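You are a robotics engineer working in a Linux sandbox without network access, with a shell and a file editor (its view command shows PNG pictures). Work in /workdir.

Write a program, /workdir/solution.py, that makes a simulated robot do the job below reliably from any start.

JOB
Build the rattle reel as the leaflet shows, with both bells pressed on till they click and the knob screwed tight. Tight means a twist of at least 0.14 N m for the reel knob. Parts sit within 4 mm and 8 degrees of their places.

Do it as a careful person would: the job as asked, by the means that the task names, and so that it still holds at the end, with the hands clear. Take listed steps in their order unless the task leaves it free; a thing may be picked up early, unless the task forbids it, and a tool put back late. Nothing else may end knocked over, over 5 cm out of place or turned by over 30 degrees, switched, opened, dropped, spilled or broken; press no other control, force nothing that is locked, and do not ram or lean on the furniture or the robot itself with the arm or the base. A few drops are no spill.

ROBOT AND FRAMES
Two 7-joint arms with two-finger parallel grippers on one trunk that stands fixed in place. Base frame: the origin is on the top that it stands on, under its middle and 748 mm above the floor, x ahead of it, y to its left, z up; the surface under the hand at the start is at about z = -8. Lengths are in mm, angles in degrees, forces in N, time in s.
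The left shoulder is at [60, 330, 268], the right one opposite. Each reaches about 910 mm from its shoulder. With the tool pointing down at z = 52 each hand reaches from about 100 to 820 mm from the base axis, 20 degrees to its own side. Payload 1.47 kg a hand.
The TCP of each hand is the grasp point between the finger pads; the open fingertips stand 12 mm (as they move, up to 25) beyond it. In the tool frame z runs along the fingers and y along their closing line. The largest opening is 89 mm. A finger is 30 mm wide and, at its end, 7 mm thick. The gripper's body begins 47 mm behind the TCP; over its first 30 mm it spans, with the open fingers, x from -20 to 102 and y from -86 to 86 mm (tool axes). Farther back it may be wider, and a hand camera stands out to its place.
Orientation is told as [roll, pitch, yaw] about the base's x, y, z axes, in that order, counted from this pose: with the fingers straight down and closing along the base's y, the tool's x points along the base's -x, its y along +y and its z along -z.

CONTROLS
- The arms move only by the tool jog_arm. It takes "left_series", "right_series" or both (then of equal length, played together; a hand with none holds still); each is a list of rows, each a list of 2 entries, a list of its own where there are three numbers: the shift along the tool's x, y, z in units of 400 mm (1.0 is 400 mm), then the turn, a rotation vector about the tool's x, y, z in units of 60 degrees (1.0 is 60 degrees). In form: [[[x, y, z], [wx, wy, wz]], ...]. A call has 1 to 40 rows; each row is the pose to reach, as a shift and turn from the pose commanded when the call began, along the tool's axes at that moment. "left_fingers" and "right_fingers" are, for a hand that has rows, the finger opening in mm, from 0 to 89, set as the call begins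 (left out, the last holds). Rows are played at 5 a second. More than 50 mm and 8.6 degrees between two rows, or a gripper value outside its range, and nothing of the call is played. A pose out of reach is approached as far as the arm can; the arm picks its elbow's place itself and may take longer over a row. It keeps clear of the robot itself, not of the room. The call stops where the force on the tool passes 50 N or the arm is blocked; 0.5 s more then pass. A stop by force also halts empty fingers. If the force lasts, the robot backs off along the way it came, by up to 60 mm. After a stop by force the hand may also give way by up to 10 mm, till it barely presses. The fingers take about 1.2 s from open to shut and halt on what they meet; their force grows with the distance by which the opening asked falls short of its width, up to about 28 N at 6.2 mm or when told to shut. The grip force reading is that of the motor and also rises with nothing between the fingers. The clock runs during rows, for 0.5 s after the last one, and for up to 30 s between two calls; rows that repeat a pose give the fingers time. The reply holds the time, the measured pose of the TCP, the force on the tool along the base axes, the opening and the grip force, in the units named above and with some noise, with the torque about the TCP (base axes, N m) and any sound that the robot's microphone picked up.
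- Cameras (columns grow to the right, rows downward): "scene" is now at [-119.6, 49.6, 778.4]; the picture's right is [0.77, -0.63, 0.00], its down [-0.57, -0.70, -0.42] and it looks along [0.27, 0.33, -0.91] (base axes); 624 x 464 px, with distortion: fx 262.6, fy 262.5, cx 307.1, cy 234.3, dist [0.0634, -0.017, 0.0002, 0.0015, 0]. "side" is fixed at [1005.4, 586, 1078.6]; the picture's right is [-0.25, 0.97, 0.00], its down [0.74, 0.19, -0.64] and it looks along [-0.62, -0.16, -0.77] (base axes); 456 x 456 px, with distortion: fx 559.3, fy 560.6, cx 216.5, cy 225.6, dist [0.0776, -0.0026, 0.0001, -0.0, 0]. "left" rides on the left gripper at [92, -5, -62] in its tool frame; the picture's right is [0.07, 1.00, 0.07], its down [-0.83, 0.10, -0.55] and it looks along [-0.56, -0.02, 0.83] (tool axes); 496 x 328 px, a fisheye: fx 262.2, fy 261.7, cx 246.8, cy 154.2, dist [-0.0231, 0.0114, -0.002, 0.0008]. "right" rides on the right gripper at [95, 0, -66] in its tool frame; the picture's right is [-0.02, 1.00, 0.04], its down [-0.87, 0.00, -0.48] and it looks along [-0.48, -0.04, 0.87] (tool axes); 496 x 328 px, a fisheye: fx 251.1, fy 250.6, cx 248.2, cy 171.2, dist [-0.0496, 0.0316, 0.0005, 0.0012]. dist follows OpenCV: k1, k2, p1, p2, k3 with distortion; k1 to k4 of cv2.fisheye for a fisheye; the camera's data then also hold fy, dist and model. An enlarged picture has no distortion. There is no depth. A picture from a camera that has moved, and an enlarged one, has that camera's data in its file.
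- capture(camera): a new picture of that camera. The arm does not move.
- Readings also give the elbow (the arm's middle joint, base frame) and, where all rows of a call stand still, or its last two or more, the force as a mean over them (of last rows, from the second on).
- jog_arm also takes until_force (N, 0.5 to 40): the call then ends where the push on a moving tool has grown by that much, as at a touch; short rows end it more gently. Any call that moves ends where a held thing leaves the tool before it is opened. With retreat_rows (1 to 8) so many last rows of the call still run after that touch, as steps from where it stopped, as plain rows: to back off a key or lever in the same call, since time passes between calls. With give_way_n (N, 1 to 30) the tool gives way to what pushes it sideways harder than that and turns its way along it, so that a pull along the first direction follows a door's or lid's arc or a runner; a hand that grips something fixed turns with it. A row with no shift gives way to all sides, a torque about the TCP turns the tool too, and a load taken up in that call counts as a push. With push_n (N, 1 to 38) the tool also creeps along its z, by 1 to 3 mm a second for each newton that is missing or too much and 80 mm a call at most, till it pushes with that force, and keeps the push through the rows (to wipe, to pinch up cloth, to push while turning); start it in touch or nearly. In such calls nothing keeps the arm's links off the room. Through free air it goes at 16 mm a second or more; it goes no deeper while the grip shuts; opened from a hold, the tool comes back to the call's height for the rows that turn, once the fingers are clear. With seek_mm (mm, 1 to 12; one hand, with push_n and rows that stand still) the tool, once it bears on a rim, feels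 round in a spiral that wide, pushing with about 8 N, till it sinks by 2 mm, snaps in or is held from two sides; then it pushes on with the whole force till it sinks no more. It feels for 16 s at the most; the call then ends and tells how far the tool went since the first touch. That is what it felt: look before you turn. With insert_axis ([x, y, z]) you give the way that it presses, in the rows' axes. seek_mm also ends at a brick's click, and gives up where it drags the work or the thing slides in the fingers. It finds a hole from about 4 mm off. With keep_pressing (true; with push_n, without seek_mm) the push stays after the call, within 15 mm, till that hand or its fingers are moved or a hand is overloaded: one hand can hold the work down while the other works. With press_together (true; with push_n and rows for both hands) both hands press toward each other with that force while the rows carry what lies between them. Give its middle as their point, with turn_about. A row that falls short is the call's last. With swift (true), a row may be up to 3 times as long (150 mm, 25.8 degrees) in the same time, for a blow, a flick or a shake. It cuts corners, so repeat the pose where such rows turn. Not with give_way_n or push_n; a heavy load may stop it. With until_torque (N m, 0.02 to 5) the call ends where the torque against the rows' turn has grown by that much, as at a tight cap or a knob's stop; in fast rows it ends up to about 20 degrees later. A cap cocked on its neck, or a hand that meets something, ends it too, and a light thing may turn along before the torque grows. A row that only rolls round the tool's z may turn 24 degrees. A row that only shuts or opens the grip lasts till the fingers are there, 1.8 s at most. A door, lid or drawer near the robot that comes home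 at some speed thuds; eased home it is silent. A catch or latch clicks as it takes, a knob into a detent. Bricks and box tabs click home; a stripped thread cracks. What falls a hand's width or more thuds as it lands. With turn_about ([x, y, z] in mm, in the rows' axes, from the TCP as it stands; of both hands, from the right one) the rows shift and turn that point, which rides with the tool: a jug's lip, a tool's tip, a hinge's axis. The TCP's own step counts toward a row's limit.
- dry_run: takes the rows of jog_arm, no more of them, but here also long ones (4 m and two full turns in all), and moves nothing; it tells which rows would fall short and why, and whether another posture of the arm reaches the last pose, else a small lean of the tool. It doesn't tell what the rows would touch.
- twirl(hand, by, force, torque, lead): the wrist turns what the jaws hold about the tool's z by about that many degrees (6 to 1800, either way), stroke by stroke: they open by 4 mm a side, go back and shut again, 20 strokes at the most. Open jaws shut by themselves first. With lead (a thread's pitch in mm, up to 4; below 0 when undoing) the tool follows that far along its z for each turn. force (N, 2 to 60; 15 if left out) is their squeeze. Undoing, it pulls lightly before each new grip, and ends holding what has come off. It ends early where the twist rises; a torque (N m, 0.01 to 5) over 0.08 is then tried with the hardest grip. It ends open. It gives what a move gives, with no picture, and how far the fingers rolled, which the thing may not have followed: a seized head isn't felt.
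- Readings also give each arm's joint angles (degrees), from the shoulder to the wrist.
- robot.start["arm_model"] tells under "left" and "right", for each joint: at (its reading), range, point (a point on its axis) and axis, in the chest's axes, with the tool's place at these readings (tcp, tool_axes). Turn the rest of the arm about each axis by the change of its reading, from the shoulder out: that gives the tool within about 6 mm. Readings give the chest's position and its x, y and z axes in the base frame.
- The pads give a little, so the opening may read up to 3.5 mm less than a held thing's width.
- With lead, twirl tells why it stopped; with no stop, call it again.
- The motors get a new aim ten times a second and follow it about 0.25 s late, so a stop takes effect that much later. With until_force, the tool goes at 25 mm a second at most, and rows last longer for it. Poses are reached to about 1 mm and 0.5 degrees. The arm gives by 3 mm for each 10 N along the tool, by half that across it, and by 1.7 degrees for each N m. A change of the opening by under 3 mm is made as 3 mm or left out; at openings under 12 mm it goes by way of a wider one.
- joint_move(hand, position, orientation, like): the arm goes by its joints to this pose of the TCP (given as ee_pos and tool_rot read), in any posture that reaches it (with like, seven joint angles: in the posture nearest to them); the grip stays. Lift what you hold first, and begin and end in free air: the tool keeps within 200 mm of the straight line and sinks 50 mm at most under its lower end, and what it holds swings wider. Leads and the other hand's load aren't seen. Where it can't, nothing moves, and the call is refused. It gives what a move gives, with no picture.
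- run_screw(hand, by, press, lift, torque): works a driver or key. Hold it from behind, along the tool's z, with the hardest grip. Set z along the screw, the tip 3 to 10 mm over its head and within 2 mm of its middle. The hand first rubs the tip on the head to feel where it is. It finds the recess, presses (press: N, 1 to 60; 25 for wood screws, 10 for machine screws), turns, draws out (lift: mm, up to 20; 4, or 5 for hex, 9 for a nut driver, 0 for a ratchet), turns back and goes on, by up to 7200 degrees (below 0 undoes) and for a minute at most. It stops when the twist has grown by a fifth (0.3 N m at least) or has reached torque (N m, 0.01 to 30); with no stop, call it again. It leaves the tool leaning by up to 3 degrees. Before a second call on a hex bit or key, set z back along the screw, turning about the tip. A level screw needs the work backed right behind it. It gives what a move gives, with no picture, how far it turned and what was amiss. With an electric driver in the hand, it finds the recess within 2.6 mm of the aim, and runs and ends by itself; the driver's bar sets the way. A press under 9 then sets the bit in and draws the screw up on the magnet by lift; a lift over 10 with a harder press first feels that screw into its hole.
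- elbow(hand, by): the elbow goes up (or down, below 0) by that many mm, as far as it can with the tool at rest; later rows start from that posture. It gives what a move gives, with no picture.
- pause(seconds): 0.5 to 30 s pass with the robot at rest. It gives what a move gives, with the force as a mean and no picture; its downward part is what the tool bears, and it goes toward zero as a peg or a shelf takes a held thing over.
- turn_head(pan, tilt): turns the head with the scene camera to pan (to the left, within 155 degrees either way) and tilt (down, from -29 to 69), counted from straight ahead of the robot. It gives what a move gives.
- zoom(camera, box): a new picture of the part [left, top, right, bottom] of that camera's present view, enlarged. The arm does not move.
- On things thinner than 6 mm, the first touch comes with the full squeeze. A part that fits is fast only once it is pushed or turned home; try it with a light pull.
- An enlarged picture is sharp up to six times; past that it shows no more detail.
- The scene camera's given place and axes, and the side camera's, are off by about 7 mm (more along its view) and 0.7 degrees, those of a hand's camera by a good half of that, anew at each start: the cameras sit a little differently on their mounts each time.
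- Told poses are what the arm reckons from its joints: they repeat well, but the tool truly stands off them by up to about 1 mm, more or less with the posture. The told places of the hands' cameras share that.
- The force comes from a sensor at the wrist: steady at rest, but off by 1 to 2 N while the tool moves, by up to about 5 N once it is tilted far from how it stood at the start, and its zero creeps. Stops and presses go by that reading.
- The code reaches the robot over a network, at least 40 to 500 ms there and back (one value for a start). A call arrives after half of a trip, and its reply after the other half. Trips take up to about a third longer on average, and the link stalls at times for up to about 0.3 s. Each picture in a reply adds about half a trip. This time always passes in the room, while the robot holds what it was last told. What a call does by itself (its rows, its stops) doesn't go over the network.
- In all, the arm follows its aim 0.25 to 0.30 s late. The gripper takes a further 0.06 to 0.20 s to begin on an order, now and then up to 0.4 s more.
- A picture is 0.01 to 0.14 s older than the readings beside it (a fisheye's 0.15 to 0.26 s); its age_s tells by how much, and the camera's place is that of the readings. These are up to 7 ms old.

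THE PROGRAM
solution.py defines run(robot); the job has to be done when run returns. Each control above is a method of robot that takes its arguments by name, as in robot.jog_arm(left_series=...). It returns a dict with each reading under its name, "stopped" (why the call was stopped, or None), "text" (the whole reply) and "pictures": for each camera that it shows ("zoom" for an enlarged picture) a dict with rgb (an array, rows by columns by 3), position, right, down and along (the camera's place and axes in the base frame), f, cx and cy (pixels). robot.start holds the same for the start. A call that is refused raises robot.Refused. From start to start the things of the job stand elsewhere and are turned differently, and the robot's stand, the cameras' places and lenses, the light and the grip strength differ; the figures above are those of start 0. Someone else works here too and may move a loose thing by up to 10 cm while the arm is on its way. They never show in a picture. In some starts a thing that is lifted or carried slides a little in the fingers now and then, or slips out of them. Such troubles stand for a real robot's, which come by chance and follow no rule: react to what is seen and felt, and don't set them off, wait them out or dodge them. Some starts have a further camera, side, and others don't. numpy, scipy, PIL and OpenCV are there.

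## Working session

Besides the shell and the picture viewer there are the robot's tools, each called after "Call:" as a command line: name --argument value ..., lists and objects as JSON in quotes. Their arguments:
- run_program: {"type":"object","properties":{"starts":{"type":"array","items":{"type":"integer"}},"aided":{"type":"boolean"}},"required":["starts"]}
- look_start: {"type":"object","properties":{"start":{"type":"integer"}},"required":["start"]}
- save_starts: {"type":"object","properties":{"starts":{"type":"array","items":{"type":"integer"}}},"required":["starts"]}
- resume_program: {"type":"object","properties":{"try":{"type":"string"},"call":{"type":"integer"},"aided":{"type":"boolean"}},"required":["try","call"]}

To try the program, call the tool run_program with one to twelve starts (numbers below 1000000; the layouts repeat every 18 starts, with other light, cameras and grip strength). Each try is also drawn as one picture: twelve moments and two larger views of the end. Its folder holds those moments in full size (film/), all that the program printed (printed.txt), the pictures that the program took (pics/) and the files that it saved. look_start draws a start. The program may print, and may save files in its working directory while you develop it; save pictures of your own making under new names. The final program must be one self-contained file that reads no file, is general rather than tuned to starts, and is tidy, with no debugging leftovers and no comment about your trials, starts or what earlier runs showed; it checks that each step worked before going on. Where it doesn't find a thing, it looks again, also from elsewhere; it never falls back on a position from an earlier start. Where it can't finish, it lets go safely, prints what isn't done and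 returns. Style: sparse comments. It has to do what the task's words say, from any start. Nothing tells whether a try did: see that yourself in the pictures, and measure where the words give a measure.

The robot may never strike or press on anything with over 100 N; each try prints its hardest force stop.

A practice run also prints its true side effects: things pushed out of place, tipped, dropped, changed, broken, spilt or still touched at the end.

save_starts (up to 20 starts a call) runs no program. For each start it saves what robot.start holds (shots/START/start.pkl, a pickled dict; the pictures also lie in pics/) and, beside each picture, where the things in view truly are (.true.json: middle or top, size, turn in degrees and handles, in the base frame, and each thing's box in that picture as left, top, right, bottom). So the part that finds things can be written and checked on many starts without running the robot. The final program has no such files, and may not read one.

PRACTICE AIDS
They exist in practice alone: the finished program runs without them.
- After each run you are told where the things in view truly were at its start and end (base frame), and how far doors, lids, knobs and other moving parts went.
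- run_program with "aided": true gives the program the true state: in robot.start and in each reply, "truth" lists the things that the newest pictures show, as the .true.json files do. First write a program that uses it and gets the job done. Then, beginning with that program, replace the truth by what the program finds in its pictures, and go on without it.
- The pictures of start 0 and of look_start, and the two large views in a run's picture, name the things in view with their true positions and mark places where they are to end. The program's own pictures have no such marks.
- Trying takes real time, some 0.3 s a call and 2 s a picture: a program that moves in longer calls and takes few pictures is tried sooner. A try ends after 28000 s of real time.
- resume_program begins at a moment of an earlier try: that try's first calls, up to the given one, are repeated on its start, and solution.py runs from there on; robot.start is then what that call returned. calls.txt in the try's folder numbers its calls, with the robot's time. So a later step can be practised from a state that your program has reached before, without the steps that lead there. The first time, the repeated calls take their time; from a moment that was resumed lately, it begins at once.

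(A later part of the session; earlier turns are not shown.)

Call:
run_program --starts '[286,287,288,289,290,291,292,293]' --aided false

```text
start 286: the program ran to its end; ended at 984 s after 532 calls; force stops 0; side effects: none; picture: runs/060_start286/film.png
truly, at the start (base frame, mm): reel wall plate middle [174.0, -71.0, 54.0], turned -56.0 degrees; axle spacer middle [441.0, -86.0, 2.0], turned -23.0 degrees; pegged disc middle [437.0, 235.0, 9.0], turned -36.0 degrees; reel rung middle [345.0, 1.0, 24.0], turned 165.0 degrees; reel rung middle [397.0, -184.0, 24.0], turned -114.0 degrees; reel rung middle [316.0, -182.0, 24.0], turned -150.0 degrees; reel rung middle [281.0, -262.0, 24.0], turned 44.0 degrees; cover disc middle [240.0, 210.0, 8.0], turned 23.0 degrees; sleigh bell middle [335.0, -286.0, 5.0], turned -162.0 degrees; sleigh bell middle [447.0, 14.0, 5.0], turned -92.0 degrees; reel knob middle [393.0, -120.0, 5.0], turned 123.0 degrees; decoy wing middle [367.0, -425.0, 8.0], turned -81.0 degrees; decoy wing middle [253.0, -438.0, 8.0], turned -131.0 degrees; decoy back middle [514.0, -531.0, 19.0], turned -137.0 degrees; reel leaflet middle [611.0, -71.0, 122.0], turned -87.0 degrees
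truly, at the end (base frame, mm): reel wall plate middle [175.0, -67.0, 54.0], turned -49.0 degrees; axle spacer middle [175.0, -67.0, 19.0], turned 17.0 degrees; pegged disc middle [175.0, -67.0, 39.0], turned 128.0 degrees; reel rung middle [146.0, -89.0, 62.0], turned -157.0 degrees; reel rung middle [197.0, -96.0, 62.0], turned -60.0 degrees; reel rung middle [204.0, -44.0, 62.0], turned -111.0 degrees; reel rung middle [152.0, -38.0, 62.0], turned 21.0 degrees; cover disc middle [174.0, -67.0, 93.0], turned 38.0 degrees; sleigh bell middle [144.0, -63.0, 47.0], turned 34.0 degrees; sleigh bell middle [205.0, -71.0, 47.0], turned -134.0 degrees; reel knob middle [175.0, -67.0, 115.0], turned 80.0 degrees
The reel is built: both bells clicked and the knob is tight.

start 287: the program ran to its end; ended at 1184 s after 623 calls; force stops 0; side effects: none; picture: runs/060_start287/film.png
truly, at the start (base frame, mm): reel wall plate middle [413.0, 5.0, 58.0], turned -171.0 degrees; axle spacer middle [404.0, -167.0, 5.0], turned -121.0 degrees; pegged disc middle [179.0, 38.0, 13.0], turned 12.0 degrees; reel rung middle [427.0, 91.0, 27.0], turned 53.0 degrees; reel rung middle [579.0, 4.0, 27.0], turned -157.0 degrees; reel rung middle [636.0, 258.0, 27.0], turned -165.0 degrees; reel rung middle [513.0, 119.0, 27.0], turned -143.0 degrees; cover disc middle [149.0, -168.0, 11.0], turned -167.0 degrees; sleigh bell middle [638.0, 24.0, 8.0], turned 107.0 degrees; sleigh bell middle [588.0, 81.0, 8.0], turned 56.0 degrees; reel knob middle [430.0, 162.0, 8.0], turned 54.0 degrees; reel leaflet middle [401.0, 340.0, 123.0], turned 7.0 degrees
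truly, at the end (base frame, mm): reel wall plate middle [410.0, 14.0, 58.0], turned -167.0 degrees; axle spacer middle [411.0, 14.0, 22.0], turned -103.0 degrees; pegged disc middle [411.0, 14.0, 43.0], turned -166.0 degrees; reel rung middle [374.0, 4.0, 67.0], turned 128.0 degrees; reel rung middle [448.0, 24.0, 67.0], turned -159.0 degrees; reel rung middle [420.0, -23.0, 67.0], turned -122.0 degrees; reel rung middle [402.0, 50.0, 67.0], turned 143.0 degrees; cover disc middle [411.0, 14.0, 98.0], turned 104.0 degrees; sleigh bell middle [395.0, -13.0, 51.0], turned -48.0 degrees; sleigh bell middle [427.0, 41.0, 51.0], turned -72.0 degrees; reel knob middle [410.0, 14.0, 121.0], turned -166.0 degrees
Setback: the left hand gets too few views of the plate
Setback: the cover disc is not in the fingers
The reel is built: both bells clicked and the knob is tight.

start 288: the program ran to its end; ended at 960 s after 531 calls; force stops 0; side effects: none; picture: runs/060_start288/film.png
truly, at the start (base frame, mm): reel wall plate middle [259.0, 419.0, 54.0], turned -178.0 degrees; axle spacer middle [378.0, 450.0, -1.0], turned 127.0 degrees; pegged disc middle [363.0, 659.0, 7.0], turned -179.0 degrees; reel rung middle [453.0, 270.0, 22.0], turned 128.0 degrees; reel rung middle [248.0, 205.0, 22.0], turned -108.0 degrees; reel rung middle [151.0, 99.0, 22.0], turned 101.0 degrees; reel rung middle [385.0, 173.0, 22.0], turned 15.0 degrees; cover disc middle [89.0, 562.0, 5.0], turned -13.0 degrees; sleigh bell middle [424.0, 106.0, 2.0], turned 6.0 degrees; sleigh bell middle [38.0, 103.0, 2.0], turned 34.0 degrees; reel knob middle [404.0, 266.0, 2.0], turned 28.0 degrees; decoy back middle [410.0, -79.0, 16.0], turned -95.0 degrees; decoy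 wing middle [329.0, -107.0, 4.0], turned -91.0 degrees; decoy wing middle [225.0, -50.0, 4.0], turned -136.0 degrees; label feeder middle [107.0, 1007.0, 27.0], turned -86.0 degrees; decoy tail middle [438.0, -281.0, 5.0], turned -136.0 degrees
truly, at the end (base frame, mm): reel wall plate middle [257.0, 421.0, 54.0], turned -173.0 degrees; axle spacer middle [257.0, 421.0, 17.0], turned 178.0 degrees; pegged disc middle [257.0, 420.0, 38.0], turned -176.0 degrees; reel rung middle [254.0, 459.0, 62.0], turned 147.0 degrees; reel rung middle [219.0, 417.0, 62.0], turned 135.0 degrees; reel rung middle [260.0, 381.0, 62.0], turned -15.0 degrees; reel rung middle [296.0, 424.0, 62.0], turned 139.0 degrees; cover disc middle [257.0, 420.0, 94.0], turned -175.0 degrees; sleigh bell middle [236.0, 396.0, 46.0], turned 70.0 degrees; sleigh bell middle [278.0, 445.0, 46.0], turned 22.0 degrees; reel knob middle [257.0, 421.0, 118.0], turned -107.0 degrees
The reel is built: both bells clicked and the knob is tight.

start 289: the program ran to its end; ended at 894 s after 520 calls; force stops 0; side effects: none; picture: runs/060_start289/film.png
truly, at the start (base frame, mm): reel wall plate middle [324.0, -1.0, 52.0], turned -101.0 degrees; axle spacer middle [195.0, -151.0, -3.0], turned 117.0 degrees; pegged disc middle [358.0, 270.0, 5.0], turned -174.0 degrees; reel rung middle [345.0, -171.0, 20.0], turned 73.0 degrees; reel rung middle [219.0, 85.0, 20.0], turned -35.0 degrees; reel rung middle [382.0, -112.0, 20.0], turned 34.0 degrees; reel rung middle [204.0, -248.0, 20.0], turned -15.0 degrees; cover disc middle [222.0, 203.0, 3.0], turned 86.0 degrees; sleigh bell middle [129.0, 29.0, 0.0], turned -133.0 degrees; sleigh bell middle [150.0, -88.0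, 0.0], turned -127.0 degrees; reel knob middle [351.0, 168.0, 0.0], turned 53.0 degrees; reel leaflet middle [605.0, -82.0, 131.0], turned -88.0 degrees
truly, at the end (base frame, mm): reel wall plate middle [325.0, -4.0, 52.0], turned -96.0 degrees; axle spacer middle [325.0, -4.0, 15.0], turned 169.0 degrees; pegged disc middle [325.0, -5.0, 36.0], turned 84.0 degrees; reel rung middle [321.0, -44.0, 60.0], turned 141.0 degrees; reel rung middle [329.0, 33.0, 60.0], turned 32.0 degrees; reel rung middle [364.0, -9.0, 60.0], turned 28.0 degrees; reel rung middle [287.0, 0.0, 60.0], turned -142.0 degrees; cover disc middle [325.0, -4.0, 92.0], turned 174.0 degrees; sleigh bell middle [305.0, 21.0, 44.0], turned 39.0 degrees; sleigh bell middle [345.0, -30.0, 44.0], turned 52.0 degrees; reel knob middle [325.0, -4.0, 116.0], turned -63.0 degrees
The reel is built: both bells clicked and the knob is tight.

start 290: the program ran to its end; ended at 916 s after 516 calls; force stops 0; side effects: none; picture: runs/060_start290/film.png
truly, at the start (base frame, mm): reel wall plate middle [276.0, -40.0, 58.0], turned -94.0 degrees; axle spacer middle [183.0, 120.0, 3.0], turned -139.0 degrees; pegged disc middle [407.0, 141.0, 11.0], turned -38.0 degrees; reel rung middle [310.0, -320.0, 26.0], turned 119.0 degrees; reel rung middle [139.0, -50.0, 26.0], turned 1.0 degrees; reel rung middle [474.0, -63.0, 26.0], turned 3.0 degrees; reel rung middle [419.0, -91.0, 26.0], turned 100.0 degrees; cover disc middle [227.0, 214.0, 9.0], turned -74.0 degrees; sleigh bell middle [453.0, -288.0, 6.0], turned 141.0 degrees; sleigh bell middle [293.0, -174.0, 6.0], turned -44.0 degrees; reel knob middle [432.0, 35.0, 6.0], turned -133.0 degrees; reel leaflet middle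 [624.0, -135.0, 119.0], turned -87.0 degrees; decoy wing middle [325.0, -520.0, 7.0], turned -127.0 degrees; decoy wing middle [239.0, -502.0, 7.0], turned -116.0 degrees; decoy back middle [461.0, -547.0, 19.0], turned -132.0 degrees
truly, at the end (base frame, mm): reel wall plate middle [278.0, -38.0, 58.0], turned -93.0 degrees; axle spacer middle [278.0, -39.0, 20.0], turned -156.0 degrees; pegged disc middle [279.0, -39.0, 42.0], turned -91.0 degrees; reel rung middle [240.0, -38.0, 67.0], turned -124.0 degrees; reel rung middle [279.0, 1.0, 67.0], turned 33.0 degrees; reel rung middle [278.0, -78.0, 67.0], turned -73.0 degrees; reel rung middle [318.0, -40.0, 67.0], turned 127.0 degrees; cover disc middle [278.0, -38.0, 99.0], turned -1.0 degrees; sleigh bell middle [256.0, -15.0, 50.0], turned 60.0 degrees; sleigh bell middle [301.0, -62.0, 50.0], turned 44.0 degrees; reel knob middle [278.0, -38.0, 123.0], turned 61.0 degrees
The reel is built: both bells clicked and the knob is tight.

start 291: the program ran to its end; ended at 1192 s after 602 calls; force stops 0; side effects: none; picture: runs/060_start291/film.png
truly, at the start (base frame, mm): reel wall plate middle [267.0, 55.0, 54.0], turned -24.0 degrees; axle spacer middle [88.0, -51.0, 0.0], turned -63.0 degrees; pegged disc middle [282.0, 227.0, 8.0], turned -73.0 degrees; reel rung middle [107.0, -230.0, 23.0], turned 66.0 degrees; reel rung middle [440.0, -214.0, 23.0], turned 9.0 degrees; reel rung middle [350.0, -91.0, 23.0], turned -138.0 degrees; reel rung middle [224.0, -95.0, 23.0], turned -53.0 degrees; cover disc middle [440.0, 393.0, 6.0], turned -68.0 degrees; sleigh bell middle [457.0, 85.0, 3.0], turned -16.0 degrees; sleigh bell middle [156.0, 285.0, 3.0], turned -38.0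 degrees; reel knob middle [62.0, -150.0, 3.0], turned -23.0 degrees; reel leaflet middle [594.0, 63.0, 121.0], turned -91.0 degrees; decoy back middle [377.0, -348.0, 14.0], turned -109.0 degrees; decoy wing middle [258.0, -358.0, 6.0], turned -126.0 degrees; decoy wing middle [197.0, -329.0, 6.0], turned -122.0 degrees
truly, at the end (base frame, mm): reel wall plate middle [264.0, 59.0, 54.0], turned -17.0 degrees; axle spacer middle [265.0, 59.0, 17.0], turned 6.0 degrees; pegged disc middle [264.0, 59.0, 39.0], turned -18.0 degrees; reel rung middle [252.0, 23.0, 63.0], turned -42.0 degrees; reel rung middle [300.0, 47.0, 63.0], turned 65.0 degrees; reel rung middle [277.0, 96.0, 63.0], turned 174.0 degrees; reel rung middle [227.0, 71.0, 63.0], turned -41.0 degrees; cover disc middle [264.0, 59.0, 95.0], turned 162.0 degrees; sleigh bell middle [235.0, 45.0, 47.0], turned 88.0 degrees; sleigh bell middle [293.0, 74.0, 47.0], turned -49.0 degrees; reel knob middle [264.0, 59.0, 118.0], turned 115.0 degrees
Setback: the pegged disc lies otherwise than it seemed
The reel is built: both bells clicked and the knob is tight.

start 292: the program ran to its end; ended at 1125 s after 579 calls; force stops 0; side effects: none; picture: runs/060_start292/film.png
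truly, at the start (base frame, mm): reel wall plate middle [246.0, -28.0, 61.0], turned -89.0 degrees; axle spacer middle [4.0, 83.0, 6.0], turned -22.0 degrees; pegged disc middle [152.0, 196.0, 14.0], turned -89.0 degrees; reel rung middle [337.0, -77.0, 29.0], turned 70.0 degrees; reel rung middle [331.0, -122.0, 29.0], turned -54.0 degrees; reel rung middle [346.0, -204.0, 29.0], turned 151.0 degrees; reel rung middle [231.0, -218.0, 29.0], turned 143.0 degrees; cover disc middle [333.0, 330.0, 12.0], turned 67.0 degrees; sleigh bell middle [194.0, -308.0, 9.0], turned -89.0 degrees; sleigh bell middle [141.0, -197.0, 9.0], turned 109.0 degrees; reel knob middle [71.0, -72.0, 9.0], turned 163.0 degrees; reel leaflet middle [528.0, -23.0, 137.0], turned -86.0 degrees; decoy back middle [371.0, -522.0, 21.0], turned -84.0 degrees; decoy leaflet middle [570.0, -701.0, 137.0], turned -86.0 degrees; decoy wing middle [277.0, -443.0, 11.0], turned -80.0 degrees; decoy tail middle [409.0, -743.0, 11.0], turned -84.0 degrees
truly, at the end (base frame, mm): reel wall plate middle [246.0, -30.0, 61.0], turned -86.0 degrees; axle spacer middle [245.0, -30.0, 23.0], turned -121.0 degrees; pegged disc middle [246.0, -30.0, 45.0], turned -85.0 degrees; reel rung middle [206.0, -33.0, 70.0], turned 150.0 degrees; reel rung middle [249.0, -69.0, 70.0], turned -66.0 degrees; reel rung middle [285.0, -26.0, 70.0], turned 141.0 degrees; reel rung middle [242.0, 10.0, 70.0], turned 74.0 degrees; cover disc middle [246.0, -30.0, 103.0], turned -85.0 degrees; sleigh bell middle [271.0, -51.0, 54.0], turned 71.0 degrees; sleigh bell middle [220.0, -9.0, 54.0], turned 53.0 degrees; reel knob middle [246.0, -30.0, 127.0], turned -33.0 degrees
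The reel is built: both bells clicked and the knob is tight.

start 293: the program ran to its end; ended at 1049 s after 584 calls; force stops 0; side effects: none; picture: runs/060_start293/film.png
truly, at the start (base frame, mm): reel wall plate middle [258.0, 56.0, 61.0], turned -93.0 degrees; axle spacer middle [448.0, -202.0, 5.0], turned -95.0 degrees; pegged disc middle [301.0, 373.0, 13.0], turned -60.0 degrees; reel rung middle [423.0, -34.0, 28.0], turned -79.0 degrees; reel rung middle [63.0, -176.0, 28.0], turned 126.0 degrees; reel rung middle [251.0, -94.0, 28.0], turned 0.0 degrees; reel rung middle [353.0, 68.0, 28.0], turned 129.0 degrees; cover disc middle [36.0, 146.0, 11.0], turned 127.0 degrees; sleigh bell middle [311.0, 224.0, 8.0], turned -107.0 degrees; sleigh bell middle [392.0, -97.0, 8.0], turned 116.0 degrees; reel knob middle [154.0, 42.0, 8.0], turned 3.0 degrees; reel leaflet middle [574.0, 96.0, 128.0], turned -91.0 degrees
truly, at the end (base frame, mm): reel wall plate middle [259.0, 59.0, 61.0], turned -91.0 degrees; axle spacer middle [259.0, 60.0, 23.0], turned -66.0 degrees; pegged disc middle [260.0, 59.0, 45.0], turned 89.0 degrees; reel rung middle [300.0, 59.0, 70.0], turned -168.0 degrees; reel rung middle [261.0, 99.0, 70.0], turned -145.0 degrees; reel rung middle [259.0, 19.0, 70.0], turned -47.0 degrees; reel rung middle [220.0, 60.0, 70.0], turned 141.0 degrees; cover disc middle [260.0, 60.0, 102.0], turned 179.0 degrees; sleigh bell middle [237.0, 83.0, 53.0], turned 38.0 degrees; sleigh bell middle [283.0, 36.0, 53.0], turned 164.0 degrees; reel knob middle [259.0, 59.0, 127.0], turned 155.0 degrees
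Setback: the bell is not in the fingers
The reel is built: both bells clicked and the knob is tight.
```

```bash
cd /workdir; cmp solution.py /tmp/final_v7.py && echo same
```

```text
same
```

Call:
run_program --starts '[294,295,296,297,298,299,300,301]' --aided false

```text
start 294: the program ran to its end; ended at 1092 s after 554 calls; force stops 0; side effects: none; picture: runs/061_start294/film.png
truly, at the start (base frame, mm): reel wall plate middle [255.0, -117.0, 58.0], turned 177.0 degrees; axle spacer middle [247.0, -201.0, 5.0], turned -23.0 degrees; pegged disc middle [415.0, 45.0, 13.0], turned 42.0 degrees; reel rung middle [416.0, -48.0, 27.0], turned -98.0 degrees; reel rung middle [113.0, -78.0, 27.0], turned 8.0 degrees; reel rung middle [369.0, -126.0, 27.0], turned -95.0 degrees; reel rung middle [465.0, -63.0, 27.0], turned 11.0 degrees; cover disc middle [493.0, 236.0, 11.0], turned -153.0 degrees; sleigh bell middle [306.0, -2.0, 8.0], turned 149.0 degrees; sleigh bell middle [425.0, -100.0, 8.0], turned -52.0 degrees; reel knob middle [81.0, -175.0, 8.0], turned 162.0 degrees; decoy wing middle [336.0, -446.0, 11.0], turned -136.0 degrees; reel leaflet middle [603.0, -118.0, 128.0], turned -98.0 degrees; decoy wing middle [186.0, -477.0, 11.0], turned -95.0 degrees; decoy back middle [324.0, -592.0, 23.0], turned -96.0 degrees
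truly, at the end (base frame, mm): reel wall plate middle [258.0, -115.0, 58.0], turned -178.0 degrees; axle spacer middle [258.0, -115.0, 22.0], turned -21.0 degrees; pegged disc middle [258.0, -116.0, 42.0], turned 179.0 degrees; reel rung middle [296.0, -117.0, 66.0], turned -38.0 degrees; reel rung middle [257.0, -153.0, 66.0], turned 50.0 degrees; reel rung middle [221.0, -115.0, 66.0], turned 70.0 degrees; reel rung middle [259.0, -78.0, 66.0], turned -80.0 degrees; cover disc middle [258.0, -116.0, 97.0], turned -2.0 degrees; sleigh bell middle [281.0, -94.0, 50.0], turned 122.0 degrees; sleigh bell middle [236.0, -137.0, 50.0], turned 111.0 degrees; reel knob middle [258.0, -115.0, 119.0], turned 109.0 degrees
The reel is built: both bells clicked and the knob is tight.

start 295: the program ran to its end; ended at 925 s after 502 calls; force stops 0; side effects: none; picture: runs/061_start295/film.png
truly, at the start (base frame, mm): reel wall plate middle [263.0, -63.0, 51.0], turned -75.0 degrees; axle spacer middle [396.0, -135.0, -1.0], turned 33.0 degrees; pegged disc middle [121.0, 204.0, 6.0], turned -82.0 degrees; reel rung middle [103.0, 99.0, 20.0], turned 44.0 degrees; reel rung middle [324.0, -201.0, 20.0], turned 21.0 degrees; reel rung middle [460.0, 81.0, 20.0], turned -41.0 degrees; reel rung middle [218.0, -273.0, 20.0], turned 143.0 degrees; cover disc middle [316.0, 325.0, 4.0], turned -92.0 degrees; sleigh bell middle [443.0, -79.0, 2.0], turned 96.0 degrees; sleigh bell middle [391.0, 213.0, 2.0], turned -147.0 degrees; reel knob middle [372.0, 67.0, 2.0], turned 149.0 degrees; reel leaflet middle [598.0, -37.0, 127.0], turned -93.0 degrees; decoy wing middle [279.0, -458.0, 4.0], turned -90.0 degrees; decoy back middle [371.0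, -461.0, 14.0], turned -114.0 degrees
truly, at the end (base frame, mm): reel wall plate middle [266.0, -67.0, 51.0], turned -70.0 degrees; axle spacer middle [266.0, -68.0, 15.0], turned 69.0 degrees; pegged disc middle [266.0, -68.0, 36.0], turned -70.0 degrees; reel rung middle [279.0, -103.0, 60.0], turned -24.0 degrees; reel rung middle [301.0, -55.0, 60.0], turned -18.0 degrees; reel rung middle [231.0, -81.0, 60.0], turned -21.0 degrees; reel rung middle [253.0, -33.0, 60.0], turned 73.0 degrees; cover disc middle [266.0, -67.0, 90.0], turned -160.0 degrees; sleigh bell middle [238.0, -55.0, 44.0], turned -42.0 degrees; sleigh bell middle [294.0, -81.0, 44.0], turned 73.0 degrees; reel knob middle [266.0, -67.0, 113.0], turned -34.0 degrees
The reel is built: both bells clicked and the knob is tight.

start 296: the program ran to its end; ended at 1007 s after 572 calls; force stops 0; side effects: none; picture: runs/061_start296/film.png
truly, at the start (base frame, mm): reel wall plate middle [259.0, -40.0, 57.0], turned -147.0 degrees; axle spacer middle [263.0, -143.0, 4.0], turned -15.0 degrees; pegged disc middle [115.0, 135.0, 11.0], turned 122.0 degrees; reel rung middle [206.0, -194.0, 26.0], turned 83.0 degrees; reel rung middle [395.0, -166.0, 26.0], turned 49.0 degrees; reel rung middle [392.0, -58.0, 26.0], turned 27.0 degrees; reel rung middle [362.0, -214.0, 26.0], turned 100.0 degrees; cover disc middle [327.0, 204.0, 9.0], turned -44.0 degrees; sleigh bell middle [327.0, 332.0, 7.0], turned 44.0 degrees; sleigh bell middle [419.0, -1.0, 7.0], turned -41.0 degrees; reel knob middle [487.0, -155.0, 7.0], turned 160.0 degrees; decoy wing middle [308.0, -378.0, 10.0], turned -101.0 degrees; decoy back middle [436.0, -438.0, 21.0], turned -134.0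 degrees; reel leaflet middle [591.0, 92.0, 125.0], turned -96.0 degrees; decoy wing middle [208.0, -360.0, 10.0], turned -95.0 degrees
truly, at the end (base frame, mm): reel wall plate middle [187.0, -37.0, 57.0], turned -146.0 degrees; axle spacer middle [188.0, -37.0, 21.0], turned -10.0 degrees; pegged disc middle [188.0, -38.0, 42.0], turned 35.0 degrees; reel rung middle [166.0, -6.0, 65.0], turned -49.0 degrees; reel rung middle [219.0, -16.0, 65.0], turned 52.0 degrees; reel rung middle [209.0, -69.0, 65.0], turned 60.0 degrees; reel rung middle [157.0, -59.0, 65.0], turned -30.0 degrees; cover disc middle [188.0, -38.0, 96.0], turned -146.0 degrees; sleigh bell middle [193.0, -7.0, 50.0], turned -9.0 degrees; sleigh bell middle [182.0, -69.0, 50.0], turned -41.0 degrees; reel knob middle [187.0, -37.0, 120.0], turned -70.0 degrees
Setback: the plate is not where it was
Setback: the pegged disc lies otherwise than it seemed
The reel is built: both bells clicked and the knob is tight.

start 297: the program ran to its end; ended at 1047 s after 554 calls; force stops 0; side effects: none; picture: runs/061_start297/film.png
truly, at the start (base frame, mm): reel wall plate middle [280.0, 254.0, 54.0], turned 172.0 degrees; axle spacer middle [282.0, 114.0, -1.0], turned 154.0 degrees; pegged disc middle [348.0, 595.0, 7.0], turned 109.0 degrees; reel rung middle [198.0, -4.0, 22.0], turned 41.0 degrees; reel rung middle [412.0, 207.0, 22.0], turned 59.0 degrees; reel rung middle [255.0, 58.0, 22.0], turned 159.0 degrees; reel rung middle [351.0, 339.0, 22.0], turned 37.0 degrees; cover disc middle [248.0, 425.0, 5.0], turned -61.0 degrees; sleigh bell middle [191.0, 93.0, 3.0], turned 174.0 degrees; sleigh bell middle [286.0, 27.0, 3.0], turned -15.0 degrees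; reel knob middle [457.0, 260.0, 3.0], turned -85.0 degrees; reel leaflet middle [605.0, 213.0, 133.0], turned -97.0 degrees; decoy wing middle [298.0, -191.0, 4.0], turned -90.0 degrees; decoy back middle [358.0, -257.0, 16.0], turned -95.0 degrees
truly, at the end (base frame, mm): reel wall plate middle [230.0, 254.0, 54.0], turned 175.0 degrees; axle spacer middle [229.0, 254.0, 17.0], turned 167.0 degrees; pegged disc middle [229.0, 254.0, 39.0], turned 176.0 degrees; reel rung middle [268.0, 252.0, 63.0], turned -68.0 degrees; reel rung middle [232.0, 293.0, 63.0], turned 25.0 degrees; reel rung middle [227.0, 215.0, 63.0], turned 50.0 degrees; reel rung middle [190.0, 257.0, 63.0], turned -25.0 degrees; cover disc middle [230.0, 254.0, 95.0], turned -94.0 degrees; sleigh bell middle [254.0, 275.0, 47.0], turned -99.0 degrees; sleigh bell middle [205.0, 233.0, 47.0], turned -47.0 degrees; reel knob middle [230.0, 254.0, 119.0], turned -132.0 degrees
Setback: the plate is not where it was
The reel is built: both bells clicked and the knob is tight.

start 298: the program ran to its end; ended at 979 s after 546 calls; force stops 0; side effects: none; picture: runs/061_start298/film.png
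truly, at the start (base frame, mm): reel wall plate middle [306.0, 114.0, 50.0], turned -163.0 degrees; axle spacer middle [237.0, -205.0, -3.0], turned 126.0 degrees; pegged disc middle [437.0, 379.0, 5.0], turned 72.0 degrees; reel rung middle [314.0, -139.0, 19.0], turned 85.0 degrees; reel rung middle [326.0, -2.0, 19.0], turned -142.0 degrees; reel rung middle [389.0, -58.0, 19.0], turned -46.0 degrees; reel rung middle [105.0, -203.0, 19.0], turned -107.0 degrees; cover disc middle [212.0, 273.0, 3.0], turned 116.0 degrees; sleigh bell middle [439.0, 117.0, 0.0], turned 120.0 degrees; sleigh bell middle [364.0, -224.0, 0.0], turned 102.0 degrees; reel knob middle [186.0, -92.0, 0.0], turned -164.0 degrees; reel leaflet middle [592.0, 13.0, 131.0], turned -82.0 degrees; decoy wing middle [392.0, -333.0, 3.0], turned -133.0 degrees
truly, at the end (base frame, mm): reel wall plate middle [307.0, 112.0, 50.0], turned -160.0 degrees; axle spacer middle [307.0, 112.0, 14.0], turned 125.0 degrees; pegged disc middle [307.0, 112.0, 35.0], turned 17.0 degrees; reel rung middle [343.0, 122.0, 59.0], turned 127.0 degrees; reel rung middle [271.0, 101.0, 59.0], turned -73.0 degrees; reel rung middle [318.0, 76.0, 59.0], turned -29.0 degrees; reel rung middle [296.0, 148.0, 59.0], turned -76.0 degrees; cover disc middle [307.0, 112.0, 90.0], turned 16.0 degrees; sleigh bell middle [322.0, 139.0, 43.0], turned 70.0 degrees; sleigh bell middle [292.0, 84.0, 43.0], turned 101.0 degrees; reel knob middle [307.0, 112.0, 113.0], turned -109.0 degrees
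Setback: the spacer is not in the fingers
Setback: the rung is not in the fingers
The reel is built: both bells clicked and the knob is tight.

start 299: the program ran to its end; ended at 1308 s after 664 calls; force stops 0; side effects: none; picture: runs/061_start299/film.png
truly, at the start (base frame, mm): reel wall plate middle [231.0, 280.0, 52.0], turned -90.0 degrees; axle spacer middle [273.0, 425.0, -2.0], turned 84.0 degrees; pegged disc middle [456.0, 629.0, 6.0], turned 11.0 degrees; reel rung middle [151.0, 414.0, 21.0], turned 167.0 degrees; reel rung middle [393.0, 216.0, 21.0], turned -171.0 degrees; reel rung middle [87.0, 137.0, 21.0], turned 75.0 degrees; reel rung middle [71.0, 223.0, 21.0], turned -50.0 degrees; cover disc middle [118.0, 658.0, 4.0], turned -171.0 degrees; sleigh bell middle [366.0, 295.0, 2.0], turned -127.0 degrees; sleigh bell middle [334.0, 456.0, 2.0], turned -92.0 degrees; reel knob middle [184.0, 451.0, 2.0], turned 87.0 degrees; decoy back middle [413.0, -58.0, 16.0], turned -107.0 degrees; decoy wing middle [318.0, -7.0, 4.0], turned -103.0 degrees; reel leaflet middle [573.0, 281.0, 117.0], turned -82.0 degrees; decoy wing middle [217.0, -46.0, 4.0], turned -95.0 degrees; decoy leaflet middle [573.0, -342.0, 117.0], turned -90.0 degrees
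truly, at the end (base frame, mm): reel wall plate middle [233.0, 282.0, 52.0], turned -87.0 degrees; axle spacer middle [233.0, 282.0, 16.0], turned 25.0 degrees; pegged disc middle [233.0, 282.0, 37.0], turned -88.0 degrees; reel rung middle [231.0, 321.0, 61.0], turned -160.0 degrees; reel rung middle [234.0, 243.0, 61.0], turned -108.0 degrees; reel rung middle [271.0, 284.0, 61.0], turned 167.0 degrees; reel rung middle [195.0, 281.0, 61.0], turned -3.0 degrees; cover disc middle [232.0, 283.0, 93.0], turned 93.0 degrees; sleigh bell middle [209.0, 304.0, 45.0], turned -19.0 degrees; sleigh bell middle [256.0, 261.0, 45.0], turned 11.0 degrees; reel knob middle [233.0, 282.0, 116.0], turned -101.0 degrees
Setback: the pegged disc is not in the fingers
The reel is built: both bells clicked and the knob is tight.

start 300: the program ran to its end; ended at 1208 s after 554 calls; force stops 0; side effects: none; picture: runs/061_start300/film.png
truly, at the start (base frame, mm): reel wall plate middle [226.0, -36.0, 53.0], turned -39.0 degrees; axle spacer middle [428.0, -126.0, -2.0], turned 75.0 degrees; pegged disc middle [211.0, 251.0, 6.0], turned 65.0 degrees; reel rung middle [454.0, -203.0, 21.0], turned 17.0 degrees; reel rung middle [251.0, -329.0, 21.0], turned 54.0 degrees; reel rung middle [482.0, -258.0, 21.0], turned -117.0 degrees; reel rung middle [146.0, -225.0, 21.0], turned -5.0 degrees; cover disc middle [473.0, 273.0, 4.0], turned -165.0 degrees; sleigh bell middle [390.0, -111.0, 1.0], turned -132.0 degrees; sleigh bell middle [364.0, -30.0, 1.0], turned -49.0 degrees; reel knob middle [272.0, 95.0, 1.0], turned -66.0 degrees; decoy wing middle [349.0, -398.0, 3.0], turned -78.0 degrees; reel leaflet middle [615.0, -44.0, 122.0], turned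 -87.0 degrees; decoy wing middle [279.0, -486.0, 3.0], turned -92.0 degrees; decoy back middle [464.0, -506.0, 14.0], turned -130.0 degrees
truly, at the end (base frame, mm): reel wall plate middle [228.0, -37.0, 53.0], turned -32.0 degrees; axle spacer middle [228.0, -37.0, 16.0], turned 140.0 degrees; pegged disc middle [228.0, -38.0, 38.0], turned 148.0 degrees; reel rung middle [249.0, -4.0, 62.0], turned 3.0 degrees; reel rung middle [207.0, -72.0, 62.0], turned -174.0 degrees; reel rung middle [261.0, -59.0, 62.0], turned 120.0 degrees; reel rung middle [194.0, -17.0, 62.0], turned -143.0 degrees; cover disc middle [228.0, -38.0, 95.0], turned 57.0 degrees; sleigh bell middle [196.0, -45.0, 46.0], turned -24.0 degrees; sleigh bell middle [260.0, -30.0, 46.0], turned 128.0 degrees; reel knob middle [228.0, -37.0, 119.0], turned 153.0 degrees
The reel is built: both bells clicked and the knob is tight.

start 301: the program ran to its end; ended at 1059 s after 559 calls; force stops 0; side effects: none; picture: runs/061_start301/film.png
truly, at the start (base frame, mm): reel wall plate middle [292.0, -4.0, 60.0], turned -90.0 degrees; axle spacer middle [149.0, -7.0, 6.0], turned 44.0 degrees; pegged disc middle [87.0, 188.0, 14.0], turned -174.0 degrees; reel rung middle [304.0, -270.0, 29.0], turned -86.0 degrees; reel rung middle [70.0, -101.0, 29.0], turned 163.0 degrees; reel rung middle [260.0, -165.0, 29.0], turned -53.0 degrees; reel rung middle [134.0, -212.0, 29.0], turned 109.0 degrees; cover disc middle [395.0, 220.0, 12.0], turned 44.0 degrees; sleigh bell middle [200.0, -110.0, 10.0], turned -60.0 degrees; sleigh bell middle [328.0, -111.0, 10.0], turned -171.0 degrees; reel knob middle [388.0, -67.0, 9.0], turned 16.0 degrees; reel leaflet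 middle [561.0, -93.0, 138.0], turned -77.0 degrees; decoy wing middle [365.0, -454.0, 12.0], turned -81.0 degrees; decoy wing middle [253.0, -436.0, 12.0], turned -63.0 degrees; decoy back middle [475.0, -513.0, 24.0], turned -64.0 degrees
truly, at the end (base frame, mm): reel wall plate middle [292.0, -6.0, 60.0], turned -88.0 degrees; axle spacer middle [292.0, -6.0, 24.0], turned 25.0 degrees; pegged disc middle [292.0, -6.0, 44.0], turned -89.0 degrees; reel rung middle [291.0, 32.0, 68.0], turned -128.0 degrees; reel rung middle [254.0, -6.0, 68.0], turned -76.0 degrees; reel rung middle [293.0, -44.0, 68.0], turned -53.0 degrees; reel rung middle [331.0, -5.0, 68.0], turned 52.0 degrees; cover disc middle [292.0, -6.0, 100.0], turned 92.0 degrees; sleigh bell middle [315.0, -28.0, 52.0], turned -56.0 degrees; sleigh bell middle [269.0, 16.0, 52.0], turned -19.0 degrees; reel knob middle [292.0, -6.0, 123.0], turned 36.0 degrees
Setback: the bell lies otherwise than it seemed
The reel is built: both bells clicked and the knob is tight.
```

Call:
run_program --starts '[302,303]' --aided false

```text
start 302: the program ran to its end; ended at 1094 s after 557 calls; force stops 0; side effects: none; picture: runs/062_start302/film.png
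truly, at the start (base frame, mm): reel wall plate middle [344.0, -52.0, 49.0], turned -173.0 degrees; axle spacer middle [132.0, -45.0, -3.0], turned -86.0 degrees; pegged disc middle [225.0, 282.0, 4.0], turned -126.0 degrees; reel rung middle [213.0, 156.0, 18.0], turned 131.0 degrees; reel rung middle [344.0, -164.0, 18.0], turned 88.0 degrees; reel rung middle [230.0, 44.0, 18.0], turned 21.0 degrees; reel rung middle [187.0, -18.0, 18.0], turned -98.0 degrees; cover disc middle [388.0, 282.0, 2.0], turned -142.0 degrees; sleigh bell middle [228.0, 109.0, 0.0], turned -103.0 degrees; sleigh bell middle [237.0, -143.0, 0.0], turned -155.0 degrees; reel knob middle [172.0, 28.0, 0.0], turned -144.0 degrees; reel leaflet middle [581.0, 60.0, 120.0], turned -86.0 degrees; decoy wing middle [360.0, -367.0, 1.0], turned -119.0 degrees; decoy wing middle [257.0, -371.0, 1.0], turned -136.0 degrees
truly, at the end (base frame, mm): reel wall plate middle [346.0, -52.0, 49.0], turned -171.0 degrees; axle spacer middle [347.0, -52.0, 13.0], turned 0.0 degrees; pegged disc middle [347.0, -53.0, 34.0], turned -173.0 degrees; reel rung middle [310.0, -58.0, 58.0], turned -160.0 degrees; reel rung middle [352.0, -90.0, 58.0], turned 95.0 degrees; reel rung middle [384.0, -48.0, 58.0], turned 29.0 degrees; reel rung middle [342.0, -16.0, 58.0], turned -60.0 degrees; cover disc middle [346.0, -53.0, 89.0], turned 98.0 degrees; sleigh bell middle [328.0, -77.0, 42.0], turned -93.0 degrees; sleigh bell middle [366.0, -28.0, 42.0], turned 137.0 degrees; reel knob middle [346.0, -52.0, 112.0], turned -112.0 degrees
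The reel is built: both bells clicked and the knob is tight.

start 303: the program ran to its end; ended at 1115 s after 533 calls; force stops 0; side effects: none; picture: runs/062_start303/film.png
truly, at the start (base frame, mm): reel wall plate middle [248.0, -8.0, 53.0], turned -89.0 degrees; axle spacer middle [343.0, 40.0, 0.0], turned 132.0 degrees; pegged disc middle [95.0, 200.0, 7.0], turned -28.0 degrees; reel rung middle [443.0, -183.0, 22.0], turned 56.0 degrees; reel rung middle [430.0, -108.0, 22.0], turned -36.0 degrees; reel rung middle [122.0, -62.0, 22.0], turned -19.0 degrees; reel rung middle [382.0, -10.0, 22.0], turned 118.0 degrees; cover disc middle [386.0, 248.0, 5.0], turned -21.0 degrees; sleigh bell middle [292.0, 101.0, 3.0], turned -36.0 degrees; sleigh bell middle [167.0, -179.0, 3.0], turned 64.0 degrees; reel knob middle [393.0, 75.0, 3.0], turned 164.0 degrees; reel leaflet middle [588.0, -80.0, 127.0], turned -91.0 degrees
truly, at the end (base frame, mm): reel wall plate middle [250.0, -7.0, 53.0], turned -83.0 degrees; axle spacer middle [251.0, -7.0, 17.0], turned 159.0 degrees; pegged disc middle [251.0, -7.0, 38.0], turned 97.0 degrees; reel rung middle [214.0, -11.0, 62.0], turned 63.0 degrees; reel rung middle [256.0, -44.0, 62.0], turned -30.0 degrees; reel rung middle [247.0, 31.0, 62.0], turned 43.0 degrees; reel rung middle [289.0, -2.0, 62.0], turned 94.0 degrees; cover disc middle [251.0, -7.0, 93.0], turned 97.0 degrees; sleigh bell middle [275.0, -26.0, 46.0], turned -39.0 degrees; sleigh bell middle [226.0, 13.0, 46.0], turned -52.0 degrees; reel knob middle [250.0, -7.0, 116.0], turned 26.0 degrees
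Setback: the pegged disc lies otherwise than it seemed
Setback: the bell lies otherwise than it seemed
Setback: the bell is not in the fingers
The reel is built: both bells clicked and the knob is tight.
```

View /workdir/runs/061_start296/film.png

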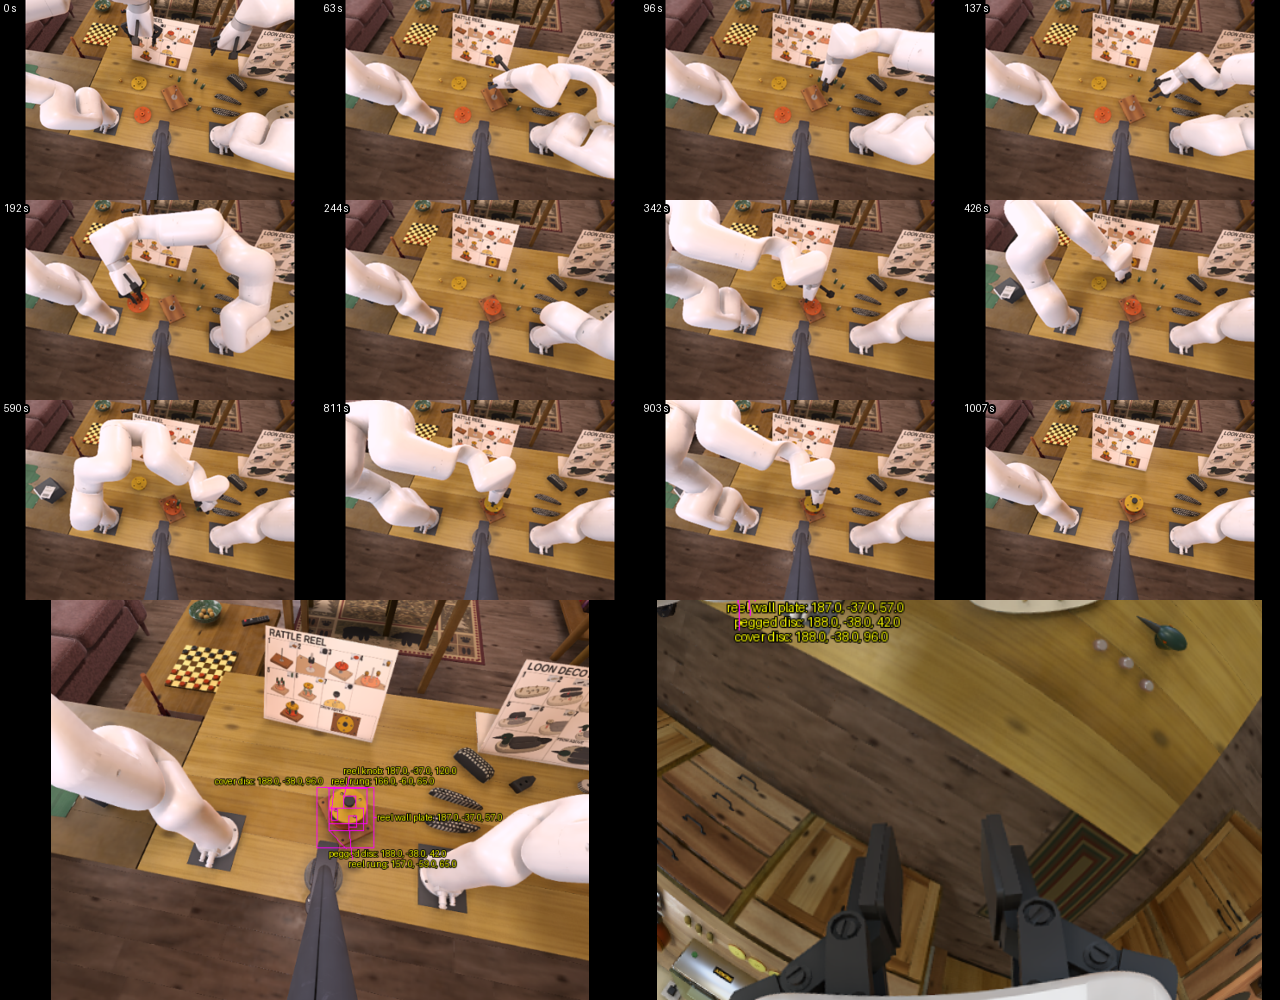

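```bash
cd /workdir && for d in runs/06[012]_*; do cmp -s solution.py $d/solution.py && echo -n "same " || echo -n "DIFF:$d "; done; echo; grep -H "Setback\|Not done" runs/06[012]_*/printed.txt | sed 's#runs/06._##; s#/printed.txt##'; grep -l "The reel is built" runs/06[012]_*/printed.txt | wc -l; grep -nE "truth|open\(|pickle|import os" solution.py
```

```text
same same same same same same same same same same same same same same same same same same 
start287:Setback: the left hand gets too few views of the plate
start287:Setback: the cover disc is not in the fingers
start291:Setback: the pegged disc lies otherwise than it seemed
start293:Setback: the bell is not in the fingers
start296:Setback: the plate is not where it was
start296:Setback: the pegged disc lies otherwise than it seemed
start297:Setback: the plate is not where it was
start298:Setback: the spacer is not in the fingers
start298:Setback: the rung is not in the fingers
start299:Setback: the pegged disc is not in the fingers
start301:Setback: the bell lies otherwise than it seemed
start303:Setback: the pegged disc lies otherwise than it seemed
start303:Setback: the bell lies otherwise than it seemed
start303:Setback: the bell is not in the fingers
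18
```

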